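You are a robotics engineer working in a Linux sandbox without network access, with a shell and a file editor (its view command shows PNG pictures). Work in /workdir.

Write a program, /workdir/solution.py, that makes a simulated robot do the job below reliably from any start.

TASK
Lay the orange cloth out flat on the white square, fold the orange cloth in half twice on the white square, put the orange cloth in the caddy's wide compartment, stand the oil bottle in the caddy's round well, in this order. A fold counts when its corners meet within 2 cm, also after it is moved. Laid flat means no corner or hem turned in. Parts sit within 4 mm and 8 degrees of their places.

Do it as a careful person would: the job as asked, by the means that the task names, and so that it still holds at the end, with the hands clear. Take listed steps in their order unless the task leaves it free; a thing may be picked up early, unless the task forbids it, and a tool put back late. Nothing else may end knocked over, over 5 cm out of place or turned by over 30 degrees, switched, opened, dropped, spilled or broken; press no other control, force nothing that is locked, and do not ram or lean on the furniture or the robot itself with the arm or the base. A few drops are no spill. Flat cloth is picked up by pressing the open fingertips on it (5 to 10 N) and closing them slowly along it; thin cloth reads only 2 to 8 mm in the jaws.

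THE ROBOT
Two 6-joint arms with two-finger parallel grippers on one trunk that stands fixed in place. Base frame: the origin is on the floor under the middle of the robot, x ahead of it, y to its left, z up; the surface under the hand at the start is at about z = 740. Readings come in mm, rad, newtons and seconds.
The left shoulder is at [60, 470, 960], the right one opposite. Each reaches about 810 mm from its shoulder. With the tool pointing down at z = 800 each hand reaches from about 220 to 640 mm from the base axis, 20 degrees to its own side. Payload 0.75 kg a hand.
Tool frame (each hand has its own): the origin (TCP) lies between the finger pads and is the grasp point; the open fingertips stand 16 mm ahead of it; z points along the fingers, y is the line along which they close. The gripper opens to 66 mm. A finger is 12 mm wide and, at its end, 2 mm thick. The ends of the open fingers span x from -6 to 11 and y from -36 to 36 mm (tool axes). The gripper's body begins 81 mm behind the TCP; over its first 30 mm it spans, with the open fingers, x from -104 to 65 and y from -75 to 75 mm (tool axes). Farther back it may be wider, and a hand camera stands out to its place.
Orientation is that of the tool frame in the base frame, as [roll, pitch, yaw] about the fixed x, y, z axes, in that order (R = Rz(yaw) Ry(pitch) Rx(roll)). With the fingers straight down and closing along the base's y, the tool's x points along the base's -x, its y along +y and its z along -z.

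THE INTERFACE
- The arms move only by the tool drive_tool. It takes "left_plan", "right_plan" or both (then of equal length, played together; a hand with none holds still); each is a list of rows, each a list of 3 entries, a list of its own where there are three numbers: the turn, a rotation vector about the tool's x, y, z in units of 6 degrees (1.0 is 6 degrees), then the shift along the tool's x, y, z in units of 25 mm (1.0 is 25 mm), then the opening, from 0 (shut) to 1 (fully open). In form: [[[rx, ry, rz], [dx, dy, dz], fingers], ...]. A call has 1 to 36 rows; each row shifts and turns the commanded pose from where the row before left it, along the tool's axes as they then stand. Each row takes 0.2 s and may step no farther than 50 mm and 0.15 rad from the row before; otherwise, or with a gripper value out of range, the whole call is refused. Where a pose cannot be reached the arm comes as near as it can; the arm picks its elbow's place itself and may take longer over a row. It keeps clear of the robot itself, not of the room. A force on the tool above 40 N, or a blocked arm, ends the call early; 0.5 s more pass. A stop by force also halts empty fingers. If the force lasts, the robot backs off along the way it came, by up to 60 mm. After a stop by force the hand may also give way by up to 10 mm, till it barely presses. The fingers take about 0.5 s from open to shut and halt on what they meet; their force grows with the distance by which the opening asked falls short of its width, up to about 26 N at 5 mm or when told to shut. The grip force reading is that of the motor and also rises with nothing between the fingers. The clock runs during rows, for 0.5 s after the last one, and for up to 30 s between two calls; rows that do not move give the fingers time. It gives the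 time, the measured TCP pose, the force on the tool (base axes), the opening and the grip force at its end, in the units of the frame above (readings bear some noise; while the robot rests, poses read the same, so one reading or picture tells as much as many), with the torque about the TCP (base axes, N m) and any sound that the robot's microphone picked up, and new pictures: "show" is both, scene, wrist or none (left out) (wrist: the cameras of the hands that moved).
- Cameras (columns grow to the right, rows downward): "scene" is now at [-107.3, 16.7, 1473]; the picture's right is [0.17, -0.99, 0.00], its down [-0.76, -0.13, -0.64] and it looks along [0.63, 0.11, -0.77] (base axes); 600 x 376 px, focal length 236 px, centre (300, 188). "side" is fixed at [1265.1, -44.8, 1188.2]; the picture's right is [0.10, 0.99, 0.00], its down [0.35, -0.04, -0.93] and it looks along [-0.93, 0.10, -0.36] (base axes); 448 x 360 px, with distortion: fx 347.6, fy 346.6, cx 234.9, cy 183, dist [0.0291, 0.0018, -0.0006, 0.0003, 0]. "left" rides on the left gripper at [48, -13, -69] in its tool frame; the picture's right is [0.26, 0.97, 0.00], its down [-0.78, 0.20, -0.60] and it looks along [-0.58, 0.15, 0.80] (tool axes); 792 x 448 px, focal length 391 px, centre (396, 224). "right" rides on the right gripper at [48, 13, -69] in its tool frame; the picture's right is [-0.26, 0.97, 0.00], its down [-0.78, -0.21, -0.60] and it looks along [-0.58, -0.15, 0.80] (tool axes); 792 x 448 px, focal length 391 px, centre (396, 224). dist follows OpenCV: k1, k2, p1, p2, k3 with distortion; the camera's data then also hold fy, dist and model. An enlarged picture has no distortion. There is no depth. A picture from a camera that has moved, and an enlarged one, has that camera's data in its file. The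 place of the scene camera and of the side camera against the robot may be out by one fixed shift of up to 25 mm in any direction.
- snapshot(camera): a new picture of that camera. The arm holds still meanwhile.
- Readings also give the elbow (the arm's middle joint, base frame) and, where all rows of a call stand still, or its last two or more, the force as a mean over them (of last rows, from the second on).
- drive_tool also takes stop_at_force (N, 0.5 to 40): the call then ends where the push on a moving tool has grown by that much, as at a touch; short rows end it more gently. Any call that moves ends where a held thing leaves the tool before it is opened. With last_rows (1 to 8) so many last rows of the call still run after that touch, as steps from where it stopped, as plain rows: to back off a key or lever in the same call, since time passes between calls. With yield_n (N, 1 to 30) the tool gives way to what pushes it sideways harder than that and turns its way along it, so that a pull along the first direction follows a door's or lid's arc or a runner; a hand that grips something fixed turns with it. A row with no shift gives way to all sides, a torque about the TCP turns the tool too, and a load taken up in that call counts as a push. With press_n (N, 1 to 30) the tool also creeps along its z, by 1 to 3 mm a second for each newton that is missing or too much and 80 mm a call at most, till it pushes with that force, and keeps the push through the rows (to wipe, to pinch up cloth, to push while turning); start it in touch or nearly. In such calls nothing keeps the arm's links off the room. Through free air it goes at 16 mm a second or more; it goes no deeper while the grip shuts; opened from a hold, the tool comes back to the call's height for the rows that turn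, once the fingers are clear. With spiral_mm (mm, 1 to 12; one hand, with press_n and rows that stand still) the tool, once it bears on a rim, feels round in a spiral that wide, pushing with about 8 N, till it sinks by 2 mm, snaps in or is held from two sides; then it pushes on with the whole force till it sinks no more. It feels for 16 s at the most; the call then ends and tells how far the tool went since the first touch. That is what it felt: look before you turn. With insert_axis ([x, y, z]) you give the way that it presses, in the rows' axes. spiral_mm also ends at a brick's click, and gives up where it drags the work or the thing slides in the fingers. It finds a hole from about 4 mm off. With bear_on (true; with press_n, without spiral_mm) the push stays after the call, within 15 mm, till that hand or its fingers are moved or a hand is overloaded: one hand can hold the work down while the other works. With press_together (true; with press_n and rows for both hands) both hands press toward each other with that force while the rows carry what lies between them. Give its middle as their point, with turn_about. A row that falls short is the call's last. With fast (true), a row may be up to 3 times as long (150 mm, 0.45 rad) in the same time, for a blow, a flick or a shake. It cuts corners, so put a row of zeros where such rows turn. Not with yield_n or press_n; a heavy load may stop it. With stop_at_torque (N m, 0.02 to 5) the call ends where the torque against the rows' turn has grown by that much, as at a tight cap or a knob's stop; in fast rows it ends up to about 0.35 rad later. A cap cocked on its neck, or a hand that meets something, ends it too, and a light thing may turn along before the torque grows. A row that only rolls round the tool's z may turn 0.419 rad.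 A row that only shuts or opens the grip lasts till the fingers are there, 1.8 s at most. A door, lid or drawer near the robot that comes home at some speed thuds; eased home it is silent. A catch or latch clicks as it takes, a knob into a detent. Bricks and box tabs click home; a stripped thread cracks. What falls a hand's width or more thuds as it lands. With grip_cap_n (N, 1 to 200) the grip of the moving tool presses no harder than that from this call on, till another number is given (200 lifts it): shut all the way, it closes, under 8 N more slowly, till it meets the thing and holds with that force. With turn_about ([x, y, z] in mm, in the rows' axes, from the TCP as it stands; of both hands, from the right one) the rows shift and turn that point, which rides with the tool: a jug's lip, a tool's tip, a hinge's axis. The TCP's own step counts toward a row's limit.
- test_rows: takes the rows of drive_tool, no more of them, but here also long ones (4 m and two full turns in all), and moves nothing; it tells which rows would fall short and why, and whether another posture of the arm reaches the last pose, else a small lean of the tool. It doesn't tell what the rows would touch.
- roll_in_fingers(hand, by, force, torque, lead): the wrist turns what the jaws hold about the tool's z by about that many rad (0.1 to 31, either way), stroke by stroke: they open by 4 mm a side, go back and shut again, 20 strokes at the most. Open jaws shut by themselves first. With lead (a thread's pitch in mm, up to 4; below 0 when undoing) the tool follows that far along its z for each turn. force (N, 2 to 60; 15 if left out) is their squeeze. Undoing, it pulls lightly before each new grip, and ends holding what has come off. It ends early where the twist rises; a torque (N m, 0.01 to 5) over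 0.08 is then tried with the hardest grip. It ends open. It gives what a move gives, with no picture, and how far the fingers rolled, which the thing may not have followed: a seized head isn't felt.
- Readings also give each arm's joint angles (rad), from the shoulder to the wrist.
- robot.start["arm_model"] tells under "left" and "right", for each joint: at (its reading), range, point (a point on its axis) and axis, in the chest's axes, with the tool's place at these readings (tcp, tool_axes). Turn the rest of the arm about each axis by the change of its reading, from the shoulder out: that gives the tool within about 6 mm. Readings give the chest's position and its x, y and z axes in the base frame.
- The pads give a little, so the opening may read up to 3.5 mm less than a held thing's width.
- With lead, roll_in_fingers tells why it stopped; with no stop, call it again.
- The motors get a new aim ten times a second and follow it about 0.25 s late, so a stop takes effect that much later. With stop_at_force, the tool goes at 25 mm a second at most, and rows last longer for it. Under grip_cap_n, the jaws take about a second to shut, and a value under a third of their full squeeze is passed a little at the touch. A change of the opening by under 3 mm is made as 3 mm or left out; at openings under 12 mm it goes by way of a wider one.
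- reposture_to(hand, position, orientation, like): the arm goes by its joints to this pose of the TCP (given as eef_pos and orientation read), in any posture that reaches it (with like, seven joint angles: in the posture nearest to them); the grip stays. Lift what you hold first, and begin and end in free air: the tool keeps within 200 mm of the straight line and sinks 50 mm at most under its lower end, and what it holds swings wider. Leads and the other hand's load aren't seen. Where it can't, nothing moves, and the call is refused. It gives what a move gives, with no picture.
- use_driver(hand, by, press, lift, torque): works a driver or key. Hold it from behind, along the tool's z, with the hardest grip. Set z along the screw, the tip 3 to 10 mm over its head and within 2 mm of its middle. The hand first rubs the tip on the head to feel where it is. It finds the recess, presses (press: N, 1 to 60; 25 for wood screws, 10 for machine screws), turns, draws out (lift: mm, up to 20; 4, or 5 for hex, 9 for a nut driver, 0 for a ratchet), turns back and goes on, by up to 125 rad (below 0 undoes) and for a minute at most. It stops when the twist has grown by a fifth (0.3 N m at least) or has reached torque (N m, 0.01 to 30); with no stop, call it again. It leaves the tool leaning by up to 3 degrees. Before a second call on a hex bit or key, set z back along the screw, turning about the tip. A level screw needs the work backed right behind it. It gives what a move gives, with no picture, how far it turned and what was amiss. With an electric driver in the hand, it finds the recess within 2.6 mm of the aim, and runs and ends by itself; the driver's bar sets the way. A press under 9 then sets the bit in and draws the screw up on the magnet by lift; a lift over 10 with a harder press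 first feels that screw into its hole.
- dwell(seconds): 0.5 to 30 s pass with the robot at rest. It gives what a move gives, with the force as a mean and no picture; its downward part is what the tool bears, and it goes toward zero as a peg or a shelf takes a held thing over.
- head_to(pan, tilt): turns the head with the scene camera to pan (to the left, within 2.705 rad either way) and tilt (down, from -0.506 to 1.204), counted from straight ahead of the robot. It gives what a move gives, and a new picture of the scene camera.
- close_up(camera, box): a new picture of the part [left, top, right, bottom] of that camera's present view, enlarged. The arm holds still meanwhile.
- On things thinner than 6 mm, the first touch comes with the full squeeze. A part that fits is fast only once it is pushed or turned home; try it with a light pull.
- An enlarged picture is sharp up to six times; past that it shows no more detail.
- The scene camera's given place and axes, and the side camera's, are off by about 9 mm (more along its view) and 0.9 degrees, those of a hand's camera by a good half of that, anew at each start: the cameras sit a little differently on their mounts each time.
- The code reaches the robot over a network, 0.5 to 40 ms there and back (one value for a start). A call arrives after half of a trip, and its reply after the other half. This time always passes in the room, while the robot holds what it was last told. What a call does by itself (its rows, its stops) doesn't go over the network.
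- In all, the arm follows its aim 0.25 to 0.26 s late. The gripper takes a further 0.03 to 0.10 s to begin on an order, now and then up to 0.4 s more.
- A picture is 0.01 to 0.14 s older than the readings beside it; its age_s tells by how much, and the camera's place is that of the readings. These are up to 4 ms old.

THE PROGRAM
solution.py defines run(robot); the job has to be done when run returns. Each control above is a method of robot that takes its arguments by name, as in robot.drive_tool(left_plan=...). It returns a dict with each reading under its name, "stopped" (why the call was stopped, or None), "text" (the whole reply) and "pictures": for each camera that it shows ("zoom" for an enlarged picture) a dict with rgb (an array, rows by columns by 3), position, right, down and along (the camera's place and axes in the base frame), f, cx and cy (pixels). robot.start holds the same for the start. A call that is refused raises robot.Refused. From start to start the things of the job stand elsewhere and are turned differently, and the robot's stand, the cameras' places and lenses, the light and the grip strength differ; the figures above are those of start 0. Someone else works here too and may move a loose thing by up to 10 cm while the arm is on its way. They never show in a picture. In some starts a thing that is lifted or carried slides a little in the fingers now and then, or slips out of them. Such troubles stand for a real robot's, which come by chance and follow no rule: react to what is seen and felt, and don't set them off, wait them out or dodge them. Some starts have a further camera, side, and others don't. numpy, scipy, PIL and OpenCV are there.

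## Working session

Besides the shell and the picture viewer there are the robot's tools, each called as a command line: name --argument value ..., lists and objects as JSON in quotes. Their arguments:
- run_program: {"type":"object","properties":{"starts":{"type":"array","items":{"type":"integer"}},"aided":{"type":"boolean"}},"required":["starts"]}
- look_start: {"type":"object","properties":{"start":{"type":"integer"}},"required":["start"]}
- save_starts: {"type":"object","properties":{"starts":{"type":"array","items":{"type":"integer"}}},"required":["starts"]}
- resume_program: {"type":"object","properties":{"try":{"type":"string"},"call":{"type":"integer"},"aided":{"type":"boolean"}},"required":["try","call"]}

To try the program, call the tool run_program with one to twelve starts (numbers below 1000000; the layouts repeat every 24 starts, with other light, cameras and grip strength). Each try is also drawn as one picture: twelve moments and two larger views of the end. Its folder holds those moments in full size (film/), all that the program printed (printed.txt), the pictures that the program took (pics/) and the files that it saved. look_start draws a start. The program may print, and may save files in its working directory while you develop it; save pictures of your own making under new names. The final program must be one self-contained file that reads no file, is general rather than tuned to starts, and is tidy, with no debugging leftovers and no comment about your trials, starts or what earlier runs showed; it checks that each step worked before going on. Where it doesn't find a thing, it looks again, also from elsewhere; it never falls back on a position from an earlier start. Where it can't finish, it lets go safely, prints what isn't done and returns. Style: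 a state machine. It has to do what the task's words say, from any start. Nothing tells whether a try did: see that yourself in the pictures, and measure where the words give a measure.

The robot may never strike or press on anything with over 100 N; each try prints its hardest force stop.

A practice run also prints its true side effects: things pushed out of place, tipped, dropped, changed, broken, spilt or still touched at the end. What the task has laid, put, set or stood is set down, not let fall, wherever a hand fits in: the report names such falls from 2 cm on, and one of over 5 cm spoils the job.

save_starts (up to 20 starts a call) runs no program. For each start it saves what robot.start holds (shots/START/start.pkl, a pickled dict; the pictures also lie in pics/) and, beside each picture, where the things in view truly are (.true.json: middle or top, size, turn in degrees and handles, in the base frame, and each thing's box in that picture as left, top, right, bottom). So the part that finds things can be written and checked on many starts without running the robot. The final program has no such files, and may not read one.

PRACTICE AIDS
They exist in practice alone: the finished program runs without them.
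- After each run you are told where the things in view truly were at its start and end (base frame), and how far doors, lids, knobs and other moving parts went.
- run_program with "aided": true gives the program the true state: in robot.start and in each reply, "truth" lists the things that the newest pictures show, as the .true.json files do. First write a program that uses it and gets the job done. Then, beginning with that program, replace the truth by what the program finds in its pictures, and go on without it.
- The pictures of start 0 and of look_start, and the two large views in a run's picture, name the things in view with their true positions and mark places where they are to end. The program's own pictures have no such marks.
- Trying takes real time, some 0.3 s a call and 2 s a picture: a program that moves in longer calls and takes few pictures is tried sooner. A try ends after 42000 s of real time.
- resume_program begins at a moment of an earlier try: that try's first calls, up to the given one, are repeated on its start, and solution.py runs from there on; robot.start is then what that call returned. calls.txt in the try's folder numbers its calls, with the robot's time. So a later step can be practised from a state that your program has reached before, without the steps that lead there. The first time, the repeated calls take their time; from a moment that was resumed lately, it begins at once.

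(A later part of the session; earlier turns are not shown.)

```bash
cd /workdir; cat an71.py; cat ed.py; cat src/main.py; sed -n 1,60p src/base.py; cat src/things.py
```

```text
# an71.py VIEW RUNS: corner_spread against the truth
from lib import *
exec(open('src/stack.py').read())
rows=[]; K=int(sys.argv[1])
for r in sys.argv[2:]:
  for D in sorted(glob.glob(f'runs/{r}_start*/')):
    for f in sorted(glob.glob(D+f'v*corner_w{K}.pkl')):
        n=int(f[len(D)+1:].split('_')[0]); v,d=load(f); C=np.array(d['truth']['own_corners'])
        q=max(g for g in glob.glob(D+'v*check_quarter.pkl') if g<f); sh=Sheet(orange_outline(load(q)[0],d['square'])); im=[None]
        def show(rgb,e,pts,step):
            i=np.ascontiguousarray(np.clip(rgb*200/np.percentile(rgb,90),0,255).astype(np.uint8)[...,::-1]); i[e]=i[e]*.5+[0,127,0]
            for p in pts: cv2.circle(i,(int((p[1]+30)/step),int((p[0]+30)/step)),5,(255,0,0),-1)
            im[0]=cv2.resize(i[60:,40:][:,::-1],None,fx=.8,fy=.8,interpolation=cv2.INTER_AREA)
        e=corner_spread(v,sh.corners[1],sh.yaw,show); s=max(norm(a-b) for a in C for b in C)
        if im[0] is None: print(f,'none'); continue
        cv2.putText(im[0],'%s/%d true %d seen %d'%(D[14:-1],n,s,e),(2,14),0,.5,(255,0,0),1); rows.append((s,e,im[0]))
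rows.sort(key=lambda r:-r[0]); print(' '.join('%d:%d'%r[:2] for r in rows)); sheet([r[2] for r in rows][:42],7)
def sub(f, a, b):
    s = open('/workdir/src/'+f).read(); assert s.count(a) == 1, (f, a, s.count(a)); open('/workdir/src/'+f, 'w').write(s.replace(a, b))
def cut(f, a, b, new=''):
    s = open('/workdir/src/'+f).read(); i = s.index(a); j = s.index(b, i) if b else len(s); open('/workdir/src/'+f, 'w').write(s[:i] + new + s[j:])


def run(robot):
    Job(robot).run()
"""Lay a cloth flat, fold it twice, put it in a caddy and stand a bottle in the caddy's well.

Lengths are in mm and angles in rad, in the base frame. A pose is (tip, axes): the point between
the fingertips and the tool's axes as columns.
"""
import collections
import copy
import itertools
import re

import cv2
import numpy as np
from scipy import ndimage, optimize
from scipy.spatial.transform import Rotation

HANDS = ("left", "right")
SIDE = {"left": 1.0, "right": -1.0}
OTHER = {"left": "right", "right": "left"}
SHOULDER = {hand: np.array([60.0, 470.0 * SIDE[hand], 960.0]) for hand in HANDS}
UPPER_ARM, FOREARM, WRIST_TO_TIP, TCP_TO_TIP = 305.9, 300.0, 216.0, 16.0
WRIST_REACH, TIP_REACH = 586.0, 772.0
LOWEST_ELBOW = (302.0, 47.0)
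FRICTION = np.array([1.5, 3.3, 5.9, 3.2, 2.8, 3.1]) / 1000
LOADED_FRICTION = np.array([0.0, 9.7, 0.0, 0.0, 0.0, 0.0]) / 1000
SAG = np.array([0.0, 20.2, 12.9, 0.0, 0.0, 0.0]) / 1000
COMPLIANCE = np.array([0.0, 2.2, 3.0, 0.0, 12.0, 0.0]) / 1e6  # rad per N mm
REVERSAL = np.array([1.0, 3.0, 3.0, 3.0, 3.0, 3.0]) / 1000
FULL_OPEN = 66.0
FINGER_CORNERS = np.array([[8.3, -33.8, 0.0], [8.3, 33.8, 0.0]])
STAND_FRONT, STAND_TOP = 208.0, 833.0
UP = np.array([0.0, 0.0, 1.0])

TABLE = 740.0
TABLE_FRONT, TABLE_RIGHT = 300.0, 550.0  # from the middle of the white square
SQUARE = 380.0
CLOTH = 300.0
CADDY_TOP, CADDY_FLOOR = TABLE + 40.0, TABLE + 6.0
COMPARTMENT = np.array([196.0, 190.0])
WELL, WELL_TO_COMPARTMENT = 41.5, 126.5
BOTTLE, BOTTLE_HEIGHT, CAP, CAP_HEIGHT = 40.0, 114.0, 23.5, 16.0


# ---------------------------------------------------------------- geometry

def norm(v):
    return float(np.linalg.norm(v))


def unit(v):
    return np.asarray(v, float) / (norm(v) + 1e-12)


def heading(angle):
    return np.array([np.cos(angle), np.sin(angle)])


def bearing(v):
    return float(np.arctan2(v[1], v[0]))




# ---------------------------------------------------------------- the caddy and the bottle

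def arc(radius, z, middle, width, count=16):
    angles = middle + np.linspace(-width / 2, width / 2, count, endpoint=width < 6)
    return raised(radius * heading(angles).T, z)


def edge_contrast(view, image, edge, places, gap):
    """For each place, how much higher the image is inside each point of edge(gap) than outside it."""
    inner, outer = (sample(image, view.project(raised(places, 0.0)[..., None, :] + edge(d))) for d in (-gap, gap))
    return inner - outer


def best_place(score, around, reach):
    """The place within reach where score(places, gap) peaks, searched ever finer, and its score."""
    peak = 0.0
    for step, gap in ((2.5, 3.0), (0.7, 1.6), (0.2, 0.9)):
        marks = np.arange(-reach, reach + step / 2, step)
        places = around + np.stack(np.meshgrid(marks, marks), -1).reshape(-1, 2)
        scores = score(places, gap)
        around, reach, peak = places[np.argmax(scores)], 2 * step, max(peak, scores.max())
    return around, peak


def find_well(view, around, reach):
    """The middle of the well's rim: a round hole, darker than the wood all round it."""
    rgb = cv2.GaussianBlur(view.rgb, (0, 0), 0.8)
    dark = -np.log(rgb[..., 1] + 10)

    def score(places, gap):
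        contrast = edge_contrast(view, dark, lambda d: arc(WELL / 2 + d, CADDY_TOP, 0.0, 2 * np.pi, 24), places, gap)
        return np.clip(contrast, -0.5, 0.5).mean(1) if gap > 2 else np.clip(contrast, -0.5, 0.9).mean(1)

    place, peak = best_place(score, around, reach)
    return place if peak > 0.33 else None


def caddy_yaw(view, well):
    """The heading from the compartment to the well, from the compartment's rim."""
    light = np.log(cv2.GaussianBlur(view.rgb[..., 1], (0, 0), 0.8) + 10)
    along = np.linspace(-0.45, 0.45, 30)

    def contrast(yaw):
        total = 0.0
        for middle, outward in (((COMPARTMENT[0] / 2, 0), (1, 0)), ((0, COMPARTMENT[1] / 2), (0, 1)),
                                ((0, -COMPARTMENT[1] / 2), (0, -1))):
            edge = np.add(middle, along[:, None] * turned(outward, np.pi / 2) * COMPARTMENT) - [WELL_TO_COMPARTMENT, 0]
            inner, outer = (sample(light, view.project(raised(well + turned(edge + d * np.array(outward), yaw), CADDY_TOP)))
                            for d in (-2.5, 2.5))
            total += np.clip(outer - inner, -0.3, 0.3).mean()
        return total

    yaws = np.arange(-0.8, 0.8, 0.01)
    return float(yaws[np.argmax(ndimage.uniform_filter1d([contrast(yaw) for yaw in yaws], 3))])


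def covered_floor(view, well, yaw):
    """The middles of those ninths of the compartment's central part that are redder than the caddy's wood."""
    logs = np.log(cv2.GaussianBlur(view.rgb, (0, 0), 0.8) + 6)
    red = logs[..., 0] - logs[..., 1]

    def redness(offset, size, z):
        return np.median(red[view.region(raised(rectangle(well + turned(offset, yaw), size, yaw), z))])

    wood = redness([0.0, -60.0], (36.0, 60.0), CADDY_TOP)
    offsets = [(ahead - WELL_TO_COMPARTMENT, left) for ahead in (-36.0, 0.0, 36.0) for left in (-36.0, 0.0, 36.0)]
    return [well + turned(offset, yaw) for offset in offsets if redness(offset, 36.0, CADDY_FLOOR + 5) > wood + 0.06]


def greyness(view):
    rgb = cv2.GaussianBlur(view.rgb, (0, 0), 0.8)
    colour = rgb[..., 0] - rgb[..., 2]
    return np.interp(colour / max(np.percentile(colour, 75), 10.0), [0.15, 0.6], [1.0, 0.0])


def cap_edge(away, foot):
    """The outline of the bottle's cap for a camera that looks along the heading away."""
    return lambda d: np.vstack([arc(CAP / 2 + d, foot + BOTTLE_HEIGHT, away, np.pi),
                                arc(CAP / 2 + d, foot + BOTTLE_HEIGHT - CAP_HEIGHT, away + np.pi, np.pi)])


def find_bottle(view, around, reach, foot=TABLE, with_body=True):
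    """Where the bottle stands, from the outlines of its grey cap and its brown body."""
    grey, brown = greyness(view), np.interp(warmth(cv2.GaussianBlur(view.rgb, (0, 0), 0.8)), [0.35, 0.6], [0.0, 1.0])
    away = bearing(around - view.position[:2])

    def body(d):
        return np.vstack([arc(BOTTLE / 2 + d, foot + height, away, np.pi, 2) for height in (4, 10, 16, 22, 28, 80)])

    def score(places, gap):
        fit = edge_contrast(view, grey, cap_edge(away, foot), places, gap).mean(1)
        if with_body:
            fit = np.sqrt(np.maximum(fit, 0) * np.maximum(edge_contrast(view, brown, body, places, gap).mean(1), 0))
        return fit

    place, peak = best_place(score, around, reach)
    return place if peak > 0.45 else None
```

```bash
cd /workdir; sed -n 60,332p src/base.py; cat src/grip.py src/job_bottle.py
```

```text
def wrapped(angle, period=2 * np.pi):
    return (angle + period / 2) % period - period / 2


def cross2(a, b):
    return a[..., 0] * b[..., 1] - a[..., 1] * b[..., 0]


def turned(points, angle):
    c, s = np.cos(angle), np.sin(angle)
    return np.asarray(points, float) @ np.array([[c, s], [-s, c]])


def raised(points, z):
    points = np.asarray(points, float)[..., :2]
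    return np.concatenate([points, np.full_like(points[..., :1], z)], -1)


def rectangle(middle, size, yaw=0.0):
    return middle[:2] + turned(np.array([[-0.5, -0.5], [0.5, -0.5], [0.5, 0.5], [-0.5, 0.5]]) * size, yaw)


def spin(vector):
    return cv2.Rodrigues(np.asarray(vector, float))[0]


def attitude(yaw=0.0, tilt=0.0):
    """Tool axes with the fingers down, leaning by tilt toward the heading yaw; the jaws close level."""
    return spin(UP * yaw) @ spin([0.0, -tilt, 0.0]) @ np.diag([-1.0, 1.0, -1.0])


# ---------------------------------------------------------------- the arms

def radial(hand, point):
    return bearing(np.asarray(point)[:2] - SHOULDER[hand][:2])


def extension(hand, tip, axes):
    """How far the arm is stretched; low poses count for more, since the elbow stays above the shoulder."""
    wrist = tip - WRIST_TO_TIP * axes[:, 2] - SHOULDER[hand]
    from_elbow = np.hypot(max(norm(wrist[:2]) - LOWEST_ELBOW[0], 0.0), min(wrist[2] - LOWEST_ELBOW[1], 0.0))
    return max(norm(wrist), WRIST_REACH + from_elbow - (FOREARM - 8.0))


def joint_lines(hand, tip, axes):
    """A point on each joint's axis, and the axis, with the elbow up."""
    shoulder, wrist = SHOULDER[hand], tip - WRIST_TO_TIP * axes[:, 2]
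    along, length = unit(wrist - shoulder), norm(wrist - shoulder)
    across = unit(np.cross(UP, along))
    foot = (UPPER_ARM ** 2 - FOREARM ** 2 + length ** 2) / (2 * length)
    elbow = shoulder + foot * along + np.sqrt(max(UPPER_ARM ** 2 - foot ** 2, 0.0)) * np.cross(along, across)
    forearm = unit(wrist - elbow)
    return ([shoulder, shoulder, elbow, wrist, wrist, wrist],
            [UP, across, across, forearm, unit(np.cross(forearm, axes[:, 2])), axes[:, 2]])


def wrist_bend(hand, tip, axes):
    """How far the tool is bent from the forearm's line, below zero if upward; at zero the wrist locks."""
    _, lines = joint_lines(hand, tip, axes)
    normal = np.cross(lines[3], axes[:, 2])
    return float(np.sign(normal @ lines[1]) * np.arctan2(norm(normal), lines[3] @ axes[:, 2]))


def wrist_roll(hand, tip, axes):
    """The angle of the last joint, which can't pass half a turn."""
    bend = joint_lines(hand, tip, axes)[1][4]
    return float(np.arctan2(np.cross(axes[:, 1], bend) @ axes[:, 2], bend @ axes[:, 1]))


def swing_and_twist(hand, before, after):
    """The swing of the tool's z and the twist about it from one pose to another, the way round that the wrist can go."""
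    normal = np.cross(before[1][:, 2], after[1][:, 2])
    swing = unit(normal) * np.arctan2(norm(normal), before[1][:, 2] @ after[1][:, 2])
    swung = spin(swing) @ before[1]
    twist = bearing(swung.T @ after[1][:, 0])
    roll = wrist_roll(hand, *before)
    roll += wrapped(wrist_roll(hand, after[0], swung) - roll) - twist
    return swing, twist + 2 * np.pi * np.round(roll / (2 * np.pi))


def displaced(lines, offsets, tip, axes):
    """The pose after each joint has turned by its offset."""
    for point, axis, angle in list(zip(*lines, offsets))[::-1]:
        turn = spin(axis * angle)
        tip, axes = point + turn @ (tip - point), turn @ axes
    return tip, axes


def within_reach(hand, tip, axes):
    """The axes, leant away from the shoulder or toward it just as far as the arm needs."""
    across = raised(heading(radial(hand, tip) + np.pi / 2), 0.0)
    for _ in range(180):
        if extension(hand, tip, axes) <= WRIST_REACH:
            break
        axes = spin(-0.01 * across) @ axes
    for _ in range(90):
        back = spin(0.01 * across) @ axes
        if wrist_bend(hand, tip, axes) >= 0.3 or extension(hand, tip, back) > WRIST_REACH:
            break
        axes = back
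    return axes


def lean_from(partner, place, yaw):
    """The tilt that keeps a hand's body clear of the other hand."""
    if partner is None:
        return 0.0
    toward = partner[:2] - place[:2]
    return float(heading(yaw) @ unit(toward) * np.interp(norm(toward), [220.0, 310.0], [0.45, 0.0]))


def level_attitude(hand, tip, yaw, partner=None):
    """The most upright (yaw, tilt) with level jaws, as near to yaw as the arm reaches; or None."""
    outward = radial(hand, tip)
    wanted = wrapped(yaw - outward, np.pi)
    for share in np.linspace(1.0, 0.0, 11):
        swing = wanted * share
        for tilt in np.arange(max(0.0, lean_from(partner, tip, outward + swing)), 0.81, 0.02):
            if extension(hand, tip, attitude(outward + swing, tilt)) <= WRIST_REACH - 3:
                if abs(np.sin(swing)) * np.sin(tilt) < 0.3:
                    return outward + swing, tilt
                break
    return None


def joint_turns(lines, before, after):
    """How far each joint turns on a short way between two poses."""
    effect = np.array([np.append(np.cross(axis, after[0] - point), 200 * axis) for point, axis in zip(*lines)]).T
    change = np.append(after[0] - before[0], 200 * Rotation.from_matrix(after[1] @ before[1].T).as_rotvec())
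    return np.linalg.solve(effect.T @ effect + 25 * np.eye(6), effect.T @ change)


def levers(lines, place):
    """For each joint, the lever of a downward force at this place."""
    return np.array([axis @ np.cross(place - point, -UP) for point, axis in zip(*lines)])


def joint_lag(lines, tip, axes, trend, push):
    """How far each joint rests from its command: by weight, by friction against its trend (-1 to 1) and by a push down."""
    load = levers(lines, tip - 120 * axes[:, 2]) / 500
    return SAG * load - trend * (FRICTION + LOADED_FRICTION * load) - push * COMPLIANCE * levers(lines, tip)


class Arms:
    """Drives both hands to true poses, allowing for the joints' offsets, sag and friction."""

    def __init__(self, robot):
        self.robot = robot
        self.last = robot.start
        self.offsets = {hand: np.zeros(6) for hand in HANDS}
        self.trend = {hand: np.zeros(6) for hand in HANDS}
        self.opening = {hand: self.width(hand) if self.width(hand) > 12 else 0.0 for hand in HANDS}
        self.sent, self.aims, self.unsure = {}, {}, set()
        for hand in HANDS:
            self.take_over(hand)

    def take_over(self, hand):
        """Rows are relative to the robot's own command; this makes that command known, as after a stop."""
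        tip, axes = self.pose(hand)
        self.trend[hand] = np.zeros(6)
        for retreat in (0.0, 20.0):
            self.aims[hand] = tip + retreat * unit(SHOULDER[hand] - tip), axes
            self.sent[hand] = sent_tip, sent_axes = self.command(hand, self.aims[hand], self.trend[hand], 0.0)
            try:
                self.last = self.robot.reposture_to(
                    hand=hand, position=(sent_tip - TCP_TO_TIP * sent_axes[:, 2]).tolist(),
                    orientation=Rotation.from_matrix(sent_axes).as_euler("xyz").tolist(), like=self.last[hand + "_joint angles"])
                self.unsure.discard(hand)
                return
            except self.robot.Refused:
                continue
        self.sent[hand], self.aims[hand] = self.reading(hand), self.pose(hand)
        self.unsure.add(hand)

    def command(self, hand, pose, trend, push):
        """What the robot has to be told for the tool to come to rest in this true pose."""
        lines = joint_lines(hand, *pose)
        return displaced(lines, -self.offsets[hand] - joint_lag(lines, *pose, trend, push), *pose)

    def reading(self, hand):
        axes = Rotation.from_euler("xyz", self.last[hand + "_orientation"]).as_matrix()
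        return np.array(self.last[hand + "_eef_pos"]) + TCP_TO_TIP * axes[:, 2], axes

    def pose(self, hand):
        reading = self.reading(hand)
        return displaced(joint_lines(hand, *reading), self.offsets[hand], *reading)

    def aim(self, hand):
        return self.aims[hand]

    def miss(self, hand):
        return self.pose(hand)[0] - self.aims[hand][0]

    def width(self, hand):
        return self.last[hand + "_grip_width"]

    def rows(self, hand, track):
        """The rows for a track, the command and trend that they end with, and whether they fell behind."""
        rows, behind = [], False
        (tip, axes), before, trend = self.sent[hand], self.aims[hand], self.trend[hand]
        for *wanted, opening, push in track:
            lines = joint_lines(hand, *wanted)
            trend = np.clip(trend + joint_turns(lines, before, wanted) / REVERSAL, -1, 1)
            if push:
                trend[1:3] = np.sign(levers(lines, wanted[0])[1:3])
            new_tip, new_axes = self.command(hand, wanted, trend, push)
            shift = axes.T @ (new_tip - TCP_TO_TIP * new_axes[:, 2] - tip + TCP_TO_TIP * axes[:, 2])
            turn = Rotation.from_matrix(axes.T @ new_axes).as_rotvec()
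            behind = norm(shift) > 50.0 or norm(turn) > 0.152
            shift = shift * min(1.0, 49.5 / (norm(shift) + 1e-9)) * (norm(shift) > 0.02)
            turn = turn * min(1.0, 0.148 / (norm(turn) + 1e-9)) * (norm(turn) > 1e-4)
            rows.append([(np.degrees(turn) / 6).tolist(), (shift / 25).tolist(),
                         float(np.clip(opening / FULL_OPEN, 0, 1))])
            new_axes = axes @ spin(turn)
            tip, axes = tip + axes @ shift + TCP_TO_TIP * (new_axes[:, 2] - axes[:, 2]), new_axes
            before = wanted
        return rows, (tip, axes), trend, behind

    def play(self, tracks, through_slips=True, **options):
        """Plays a (tip, axes, opening, downward push) for each row and hand. False if something cut it short.

        Thin cloth that settles in the jaws reads like a slip, so the caller checks whether it is really gone.
        """
        count = len(next(iter(tracks.values())))
        first, spare = 0, 3
        while first < count:
            plans = {hand: self.rows(hand, track[first:first + 36]) for hand, track in tracks.items()}
            if spare and count - first < 36 and any(plan[3] for plan in plans.values()):
                tracks = {hand: track + track[-1:] for hand, track in tracks.items()}
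                count, spare = count + 1, spare - 1
                continue
            self.last = self.robot.drive_tool(**{hand + "_plan": plans[hand][0] for hand in plans}, **options)
            stopped = self.last["stopped"] or ""
            cut = bool(stopped) or "out of reach" in self.last["text"]
            for hand, (rows, end, trend, _) in plans.items():
                self.sent[hand], self.trend[hand], self.opening[hand] = end, trend, rows[-1][2] * FULL_OPEN
                self.aims[hand] = tracks[hand][first + len(rows) - 1][:2]
            for hand in HANDS if cut else ():
                self.take_over(hand)
            slip = re.search(r"row (\d+).*left the tool", stopped)
            if cut and not (slip and through_slips):
                return False
            first += int(slip.group(1)) if slip else 36
        return True

    def move(self, paths, speed=220.0, push=0.0, **options):
        """Moves hands together through equally many waypoints (tip, axes, opening); None keeps a value."""
        now = {hand: (*self.aim(hand), self.opening[hand]) for hand in paths}
        tracks = {hand: [] for hand in paths}
        for points in zip(*paths.values()):
            goals, turns, count = {}, {}, 1.0
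            for hand, point in zip(paths, points):
                tip, axes, opening = (old if new is None else new
                                      for old, new in zip(now[hand], (*point, None, None)))
                tip = tip - unit(tip - SHOULDER[hand]) * max(0.0, norm(tip - SHOULDER[hand]) - TIP_REACH)
                goals[hand] = (tip, within_reach(hand, tip, axes), opening)
                turns[hand] = swing_and_twist(hand, now[hand][:2], goals[hand][:2])
                count = max(count, norm(tip - now[hand][0]) / (0.2 * speed), norm(np.append(*turns[hand])) / 0.135)
            for share in np.linspace(0, 1, int(np.ceil(count - 1e-6)) + 1)[1:]:
                for hand in paths:
                    tip = now[hand][0] + share * (goals[hand][0] - now[hand][0])
                    swing, twist = turns[hand]
                    axes = within_reach(hand, tip, spin(share * swing) @ now[hand][1] @ spin(share * twist * UP))
                    opening = goals[hand][2]
                    if opening > 12:
                        opening = max(12.0, now[hand][2] + share * (opening - now[hand][2]))
                    tracks[hand].append((tip, axes, opening, push))
            now = goals
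        return self.play(tracks, **options)

    def rest(self, hands, rows=1, **options):
        return self.play({hand: [(*self.aim(hand), self.opening[hand], 0.0)] * rows for hand in hands}, **options)


class BottleGrip:
    """How the bottle sits in the left hand, and how that hand's camera corrects the well's place.

    Offset is the bottle's foot in the tool frame, and tilt the tool's tilt at which the bottle is upright.
    The camera's first picture of the held bottle shows later how it has moved between the pads.
    """

    def __init__(self, foot, tilt, well_error, view, pose):
        self.first = pose[1].T @ (foot - pose[0]) * [1, 0, 1], tilt
        self.offset, self.tilt = self.first
        self.well_error = well_error
        self.label = {blur: self.labels(view, pose, [(0.0, 0.0, 0.0)], blur)[0] for blur in (2.0, 1.0)}

    def foot(self, tip, axes):
        return tip + axes @ self.offset

    def pose(self, foot, lean):
        axes = attitude(radial("left", foot), self.tilt + lean)
        return foot - axes @ self.offset, axes

    def moved(self, slide, shift, swing):
        """The offset and tilt after the bottle has slid down, shifted across and swung between the pads."""
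        offset, tilt = self.first
        pad = np.array([0.0, 0.0, -0.5 * TCP_TO_TIP])
        return pad + spin([0.0, swing, 0.0]) @ (offset - pad + [shift, 0.0, -slide] @ attitude(0.0, tilt)), tilt + swing

    def labels(self, view, pose, motions, blur):
        """For each motion, the normalised picture of the bottle's label and shoulder, unrolled."""
        heights = np.arange(34.0, 104.0, blur)
        radii = np.interp(heights, [84.0, 98.0], [BOTTLE / 2, CAP / 2])
        skin = np.array([arc(radius, z, np.pi, 1.7, 20) for radius, z in zip(radii, heights)])
        points = np.array([offset + skin @ attitude(0.0, tilt) for offset, tilt in itertools.starmap(self.moved, motions)])
        light = cv2.GaussianBlur(np.sqrt(view.rgb.mean(-1)), (0, 0), 2.0 * blur)
        labels = sample(light, view.project(pose[0] + points @ pose[1].T))
        labels = (labels - ndimage.uniform_filter1d(labels, int(12 / blur) | 1, axis=1)).reshape(len(motions), -1)
        return labels / (np.linalg.norm(labels, axis=1, keepdims=True) + 1e-9)

    def follow(self, view, pose):
        """Takes over the way in which the bottle now sits. False if it isn't recognised."""
        def misfit(motions, blur):
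            shift_beyond_slide = np.maximum(np.abs(motions[:, 1]) - 0.6 * np.abs(motions[:, 0]), 0.0)
            return (shift_beyond_slide / 16) ** 2 - self.labels(view, pose, motions, blur) @ self.label[blur]

        scale = np.array([1.0, 1.0, 0.03])
        grid = np.array(list(itertools.product(np.arange(-6.0, 28.0, 2.0), np.arange(-9.0, 10.0, 3.0), np.arange(-0.4, 0.41, 0.08))))
        best = grid[np.argmin(misfit(grid, 2.0))] / scale
        fit = optimize.minimize(lambda motion: misfit(motion[None] * scale, 1.0)[0], best, method="Nelder-Mead",
                                options={"initial_simplex": best + np.eye(4, 3), "xatol": 0.1, "fatol": 0.002})
        if fit.fun < -0.5:
            self.offset, self.tilt = self.moved(*fit.x * scale)
        return fit.fun < -0.5

    # ------------------------------------------------------------ states that stand the bottle in the well

    def see_bottle(self):
        """The bottle's foot, wherever it stands upright; or None."""
        for view in self.caddy_views():
            for floor, around, reach in ((TABLE, self.square + [40, 480], 220), (CADDY_TOP, self.well, 110)):
                place = find_bottle(view, around, reach, floor)
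                if place is not None:
                    return raised(place, floor)
        return None

    def take_bottle(self):
        foot = self.see_bottle() if self.spend("bottle", 8) else None
        if foot is None:
            return None
        yaw = radial("left", self.well)
        stance = level_attitude("left", raised(self.well + 12 * heading(yaw), 870), yaw)
        tilt = max(0.18, stance[1] if stance else 0.6)
        well = find_well(self.look_down("left", self.well, 38, CADDY_TOP + 78, tilt), self.well, 25)
        if well is None:
            return self.take_bottle
        view = self.look_down("left", foot[:2], 12, foot[2] + BOTTLE_HEIGHT + 34, tilt)
        place = find_bottle(view, foot[:2], 40, foot[2], False)
        if place is None:
            return self.take_bottle
        outward = raised(heading(radial("left", place)), 0.0)
        grip = raised(place, foot[2] + 60) + 2 * outward
        self.arms.move({"left": [(grip + 45 * UP - 8 * outward,), (grip,), (None, None, 46.0), (None, None, 0.0), (None,)]},
                       speed=120)
        self.arms.rest(["left"], show="wrist")
        self.grip = BottleGrip(raised(place, foot[2]), tilt, well - self.well, self.eyes.wrist("left"), self.arms.pose("left"))
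        self.spent["insertion"] = 0
        return self.carry_bottle if self.holds_bottle() else self.leave_bottle

    def holds_bottle(self):
        return abs(self.arms.width("left") - BOTTLE + 2) < 4

    def move_bottle(self, feet, speed):
        """Takes the held bottle's foot through (place, lean) pairs. True if it is still in the jaws."""
        path = [self.grip.pose(foot, lean) for foot, lean in feet]
        return self.arms.move({"left": path}, speed=speed, through_slips=False) and self.holds_bottle()

    def watch_grip(self):
        """Allows for a bottle that has moved in the jaws. False if it isn't recognised there."""
        self.arms.rest(["left"], show="wrist")
        return self.grip.follow(self.eyes.wrist("left"), self.arms.pose("left"))

    def beside_caddy(self, foot):
        """The place on the table from which the way to the well is shortest."""
        local = turned(foot[:2] - self.well, -self.caddy_yaw)
        return self.well + turned([-10.0, (1 if local[1] > -60 else -1) * (COMPARTMENT[1] / 2 + 55)], self.caddy_yaw)

    def carry_bottle(self):
        """Low round the caddy to the side of the well, then up and over it."""
        foot = self.grip.foot(*self.arms.pose("left"))
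        low, side = max(foot[2], TABLE) + 14, self.beside_caddy(foot)
        if abs(turned(foot[:2] - self.well, -self.caddy_yaw)[1]) < COMPARTMENT[1] / 2 + 25:
            side = foot[:2]
        if not (self.move_bottle([(raised(foot, low), 0.0), (raised(side, low), 0.0)], 55) and self.watch_grip()):
            return self.leave_bottle
        before = self.well
        self.see_caddy()
        if norm(self.well - before) < 2.5:
            self.well = before
        over = raised(self.well + self.grip.well_error, CADDY_TOP + 18)
        for place in (raised(side, over[2]), over):
            if not self.move_bottle([(place, 0.0)], 55):
                return self.leave_bottle
            self.watch_grip()
        return self.insert_bottle

    def insert_bottle(self):
        """The leaning bottle dips its edge into the well, which centres it; then it is righted and lowered."""
        rim = raised(self.well + self.grip.well_error, CADDY_TOP)
        outward = raised(heading(radial("left", rim)), 0.0)

        def dipped(lean, depth, beyond):
            return rim + beyond * outward + (BOTTLE / 2 * np.sin(lean) - depth) * UP, lean

        if not self.move_bottle([dipped(0.3, -6.0, 3.0)], 60):
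            return self.leave_bottle
        rim = rim - np.clip(self.arms.miss("left"), -3, 3)
        self.move_bottle([dipped(0.3, 5.0, 2.0), dipped(0.3, 7.0, -1.0)], 20)
        self.move_bottle([dipped(lean, depth, -2.0) for lean, depth in ((0.24, 7.5), (0.18, 8.0), (0.12, 9.0), (0.06, 10.0))]
                         + [dipped(0.0, 11.0, 0.0), dipped(0.0, 18.0, 0.0)], 20)
        if self.arms.miss("left")[2] < 6:
            self.move_bottle([dipped(0.0, CADDY_TOP - CADDY_FLOOR + 1.0, 0.0)], 35)
        if not self.holds_bottle() or self.grip.foot(*self.arms.pose("left"))[2] < CADDY_TOP - 12:
            return self.leave_bottle
        self.move_bottle([dipped(0.0, -18.0, 0.0)], 60)
        self.watch_grip()
        if self.spend("insertion", 2):
            self.grip.well_error = self.grip.well_error + turned([2.5, 0.0], 2.4 * self.spent["insertion"])
            return self.insert_bottle
        side = self.beside_caddy(rim)
        self.move_bottle([dipped(0.0, -25.0, 0.0), (raised(side, CADDY_TOP + 25), 0.0)], 55)
        return self.leave_bottle

    def leave_bottle(self):
        """Sets down what is still held where it is, opens the hand and lifts it clear."""
        arms = self.arms
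        if arms.width("left") > 15 and self.grip.foot(*arms.pose("left"))[2] > CADDY_FLOOR + 4:
            self.watch_grip()
            foot = self.grip.foot(*arms.pose("left"))
            if foot[2] > CADDY_TOP - 12 or norm(foot[:2] - self.well) > WELL:
                self.move_bottle([(foot, 0.0)], 40)
            arms.move({"left": [self.grip.pose(raised(foot, TABLE - 3), 0.0)]}, speed=25, stop_at_force=12)
        tip, axes = arms.pose("left")
        arms.move({"left": [(tip, axes), (None, None, 48.0), (None, None, FULL_OPEN), (None,)]})
        self.grip = None
        arms.move({"left": [(tip - 45 * axes[:, 2],), (raised(tip - 45 * axes[:, 2], tip[2] + 110),)]}, speed=120)
        return self.check_bottle

    def check_bottle(self):
        """The cap has to stand over the well, at the height of a bottle on the well's floor."""
        self.step_aside()
        view = self.eyes.scene(raised(rectangle(self.well + [50, 0], (330, 300)), CADDY_TOP))
        self.done[3] = find_bottle(view, self.well, 12, CADDY_FLOOR, False) is not None
        return None if self.done[3] else self.take_bottle
```

```bash
cd /workdir; python3 an71.py 0 061; cat seq.sh; cat lib.py | head -40
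```

```text
61:34 45:54 41:40 39:46 28:38 27:55 25:2 25:30 25:14 19:19 17:8 16:21 16:12 14:20 14:15 14:6 13:17 13:19 13:8 12:13 12:18 10:10 9:13 7:7
#!/bin/sh
cd /workdir; for k in $(ls runs | grep ^$1 | sed "s/$1_start//" | sort -n); do echo -n "$k: "; grep '^##\|SPREAD\|^END\|STOP.*limit' runs/$1_start$k/log.txt | awk '/^##/{printf "%s@%d ", $2, $3} /SPREAD/{$1="";$2=""; gsub(/ /,""); printf "%s ", $0} /STOP/{printf "FORCE "} /^END/{printf "END"}' | sed 's/take_//g; s/find_square@[0-9]* //; s/survey@[0-9]* //g; s/_corners//g; s/lay_toward@[0-9]*/TOW/g; s/lay_away@[0-9]*/AWAY/g; s/tail@[0-9]*/t/g; s/check_//g'; echo; tail -n 2 runs/$1_start$k/printed.txt | cut -c1-200; done
import pickle,glob,sys
exec(open('/workdir/src/base.py').read()+open('/workdir/src/vision.py').read()+open('/workdir/src/cloth.py').read()+open('/workdir/src/things.py').read())
np.set_printoptions(precision=1,suppress=True,linewidth=200)
def load(f):
    d=pickle.load(open(f,'rb')); return View(d),d
def rect(v,c,size,z,k=2.0):
    g=np.stack(np.meshgrid(np.arange(size[0]/2,-size[0]/2,-1/k),np.arange(size[1]/2,-size[1]/2,-1/k),indexing='ij'),-1)+c
    p=v.project(raised(g,z)).astype(np.float32)
    return cv2.remap(v.rgb,p[...,0],p[...,1],cv2.INTER_LINEAR).astype(np.uint8)[...,::-1].copy()
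def sheet(ims,c,out='/workdir/pics/m.png'):
    h=max(i.shape[0] for i in ims); w=max(i.shape[1] for i in ims)
    W=np.zeros((h*((len(ims)+c-1)//c),w*c,3),np.uint8)
    for k,i in enumerate(ims): W[k//c*h:k//c*h+i.shape[0],k%c*w:k%c*w+i.shape[1]]=i
    cv2.imwrite(out,W)
def tru(d,name):
    return next((t for t in d['truth'] or [] if name in t['name']),None)
```

```bash
cd /workdir; for k in 60 61 62 63 64 65 66 67 68 69 70 71; do echo "== $k"; awk '/^## shake_out/{p=1;print;next} /^##/{if(p)print; p=0} p' runs/061_start$k/log.txt | cut -c1-130 | grep -v "^  pinch\|press_on"; done | head -90
```

```text
== 60
## shake_out 213.6 call 141
  PINCH [('r', [536.0, -89.0], 'yaw 0.76 tilt 0.16 askew 0.00 op 30', 27)]
  shut_on<pinch            t=219.9 | r [543.3 -87.9 744.2] lag[ 13.4 -13.9   1. ] F[16  9 10] w1.1
  shut_on<pinch            t=224.2 | r [536.4 -80.8 744.2] lag[ 15.6 -16.2   1.3] F[16 10 10] w0.0
## take_tip 226.3 call 148
== 61
## shake_out 291.0 call 191
  PINCH [('r', [492.0, -114.0], 'yaw 0.73 tilt 0.00 askew 0.00 op 30', 14)]
  shut_on<pinch            t=297.1 | r [ 492.7 -110.7  740.9] lag[ 8.6 -9.6  1.6] F[ 5  1 14] w3.7
  lay_kite<draw_out        t=298.3 | r [466.1 -81.6 828.9] lag[-1.3  0.9 -1.1] F[ 2  2 -6] w2.7
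  lay_kite<draw_out        t=301.5 | r [ 333.7  175.4 1185. ] lag[-1.3  0.4  0. ] F[ -6 -12  -5] w2.7
LOOK 33 hang None [[338, 116, 937], [341, 176, 1170], [310, 154, 927], [344, 249, 809]] (0.18, 1196.0) real 1777
   hand->corners {'right': [256, 16, 260, 383]}
  put_down<lay_kite        t=306.3 | r [ 448.2 -353.3  755.4] lag[ 0.2 -0.3  1.4] F[2 1 4] w2.7
## take_tail 306.3 call 198
== 62
## shake_out 200.2 call 130
  PINCH [('r', [443.0, -86.0], 'yaw 0.77 tilt 0.00 askew 0.00 op 30', 13)]
  shut_on<pinch            t=206.4 | r [447.7 -86.2 741.7] lag[ 13.7 -12.9   1.4] F[ 1 -4 15] w3.4
  STOP drive_tool stopped in row 3 (right hand): the held thing left the tool; the commanded pose is now the measured one []
  lay_kite<draw_out        t=209.4 | r [416.4 -59.6 810.7] lag[-0.3 -0.5  0.1] F[-3 -4 -1] w0.0
## take_tip 211.3 call 137
## shake_out 427.3 call 275
  PINCH [('r', [441.0, -88.0], 'yaw 0.77 tilt 0.00 askew 0.00 op 30', 18)]
  shut_on<pinch            t=433.8 | r [442.2 -87.  741.4] lag[  9.4 -11.7   1.2] F[-4 -9 12] w0.0
  shut_on<pinch            t=438.2 | r [432.8 -76.5 741.4] lag[  9.  -10.5   1.2] F[ 0 -5 15] w4.9
  lay_kite<draw_out        t=439.9 | r [409.1 -49.7 828.7] lag[ 2.6 -1.7 -1.3] F[ 4  5 -5] w2.7
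  lay_kite<draw_out        t=443.0 | r [ 329.7  173.9 1184.4] lag[-5.3 -1.1 -0.6] F[ -6 -16  -7] w2.3
LOOK 49 hang None [[328, 165, 1166], [324, 170, 1163], [346, 112, 906], [381, 142, 929]] (0.1, 1193.0) real 2749
   hand->corners {'right': [20, 23, 285, 262]}
  put_down<lay_kite        t=447.7 | r [ 448.1 -353.3  753.4] lag[ 0.1 -0.3 -0.6] F[1 0 4] w2.3
## take_tail 447.7 call 285
== 63
## shake_out 265.8 call 168
  PINCH [('r', [442.0, -91.0], 'yaw 0.76 tilt 0.00 askew 0.00 op 30', 24)]
  shut_on<pinch            t=272.0 | r [443.5 -88.3 744.2] lag[ 10.  -10.2   1.3] F[ 2 -2 11] w0.0
  shut_on<pinch            t=276.5 | r [435.1 -79.8 744. ] lag[ 10.6 -11.    1.2] F[-3 -9 14] w3.1
  lay_kite<draw_out        t=277.6 | r [406.9 -50.1 826.9] lag[-0.3  0.6 -3.1] F[ 1  0 -6] w2.5
  lay_kite<draw_out        t=280.8 | r [ 332.7  175.9 1183.3] lag[-2.3  0.9 -1.7] F[ -8 -17  -7] w2.5
LOOK 30 hang None [[332, 185, 1160], [355, 152, 935], [307, 187, 811], [305, 144, 933]] (0.1, 1193.0) real 1678
   hand->corners {'right': [25, 251, 373, 253]}
  put_down<lay_kite        t=285.6 | r [ 448.7 -351.2  755.8] lag[0.7 1.8 1.8] F[2 1 4] w2.3
## take_tail 285.6 call 178
== 64
## shake_out 265.3 call 164
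  PINCH [('r', [490.0, -73.0], 'yaw 0.73 tilt 0.06 askew 0.00 op 30', 15)]
  shut_on<pinch            t=271.6 | r [493.8 -71.6 744.2] lag[ 10.6 -12.5   1.4] F[ -6 -11  13] w3.6
  STOP drive_tool stopped in row 3 (right hand): the held thing left the tool; the commanded pose is now the measured one []
  lay_kite<draw_out        t=274.6 | r [466.3 -43.4 827.3] lag[ 0.1 -0.2  1.6] F[3 3 1] w0.0
## take_tip 276.6 call 171
== 65
## shake_out 254.6 call 166
  PINCH [('r', [463.0, -79.0], 'yaw 0.78 tilt 0.00 askew 0.00 op 30', 13)]
  shut_on<pinch            t=261.0 | r [457.8 -70.7 743.1] lag[ 3.7 -4.5  1.4] F[-8 -9 12] w2.2
  lay_kite<draw_out        t=262.1 | r [436.5 -48.3 827.7] lag[-0.1  0.1 -2.3] F[ 1  2 -6] w1.9
  lay_kite<draw_out        t=265.3 | r [ 332.7  174.5 1185.3] lag[-2.3 -0.5  0.3] F[ -8 -16  -8] w1.9
LOOK 29 hang None [[363, 91, 919], [353, 183, 1189], [359, 138, 913], [344, 254, 794]] (0.19, 1190.0) real 1644
   hand->corners {'right': [279, 29, 276, 401]}
  put_down<lay_kite        t=270.1 | r [ 447.2 -352.6  755.3] lag[-0.8  0.5  1.3] F[2 0 4] w1.9
## take_tail 270.1 call 173
== 66
## shake_out 253.3 call 164
  PINCH [('r', [545.0, -70.0], 'yaw 0.79 tilt 0.26 askew 0.00 op 30', 25)]
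  shut_on<pinch            t=259.8 | r [551.5 -67.9 745.1] lag[ 12.2 -13.9   1.3] F[14  8 10] w2.2
  STOP drive_tool stopped in row 3 (right hand): the held thing left the tool; the commanded pose is now the measured one []
  lay_kite<draw_out        t=262.9 | r [520.4 -38.2 828.4] lag[0.4 0.3 0.7] F[8 8 0] w0.0
## take_tip 264.9 call 171
== 67
## shake_out 182.5 call 126
  PINCH [('r', [452.0, -75.0], 'yaw 0.80 tilt 0.00 askew 0.00 op 30', 27)]
  shut_on<pinch            t=188.8 | r [454.3 -73.2 741.7] lag[ 11.2 -10.6   1.2] F[ 4 -2 11] w0.0
  shut_on<pinch            t=193.2 | r [446.9 -65.2 741.6] lag[ 13.1 -11.7   1. ] F[ 7  1 11] w0.0
## take_tip 195.2 call 133
== 68
== 69
## shake_out 399.0 call 257
  PINCH [('r', [445.0, -91.0], 'yaw 0.80 tilt 0.00 askew 0.00 op 30', 21)]
  shut_on<pinch            t=405.1 | r [448.1 -89.6 743.6] lag[ 11.7 -11.2   1.3] F[ 5  1 14] w2.4
  STOP drive_tool stopped in row 3 (right hand): the held thing left the tool; the commanded pose is now the measured one []
  lay_kite<draw_out        t=408.2 | r [419.2 -61.4 826.9] lag[-0.2 -0.1  0.1] F[2 4 0] w0.0
## take_tip 410.1 call 264
== 70
## shake_out 330.7 call 206
  PINCH [('r', [455.0, -65.0], 'yaw 0.85 tilt 0.00 askew 0.00 op 30', 20)]
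  shut_on<pinch            t=337.2 | r [454.5 -67.  742.7] lag[  9.5 -13.3   1. ] F[ 4 -2 10] w1.8
  lay_kite<draw_out        t=338.3 | r [426.4 -40.3 830.8] lag[ 0.2 -3.   0.8] F[ 0  2 -5] w1.8
  lay_kite<draw_out        t=341.3 | r [ 333.3  172.7 1184.2] lag[-1.7 -2.3 -0.8] F[ -6 -14  -6] w1.8
LOOK 37 hang None [[374, 256, 828], [292, 141, 920], [354, 168, 1176], [376, 217, 954]] (0.11, 1198.0) real 2309
   hand->corners {'right': [368, 269, 20, 238]}
```

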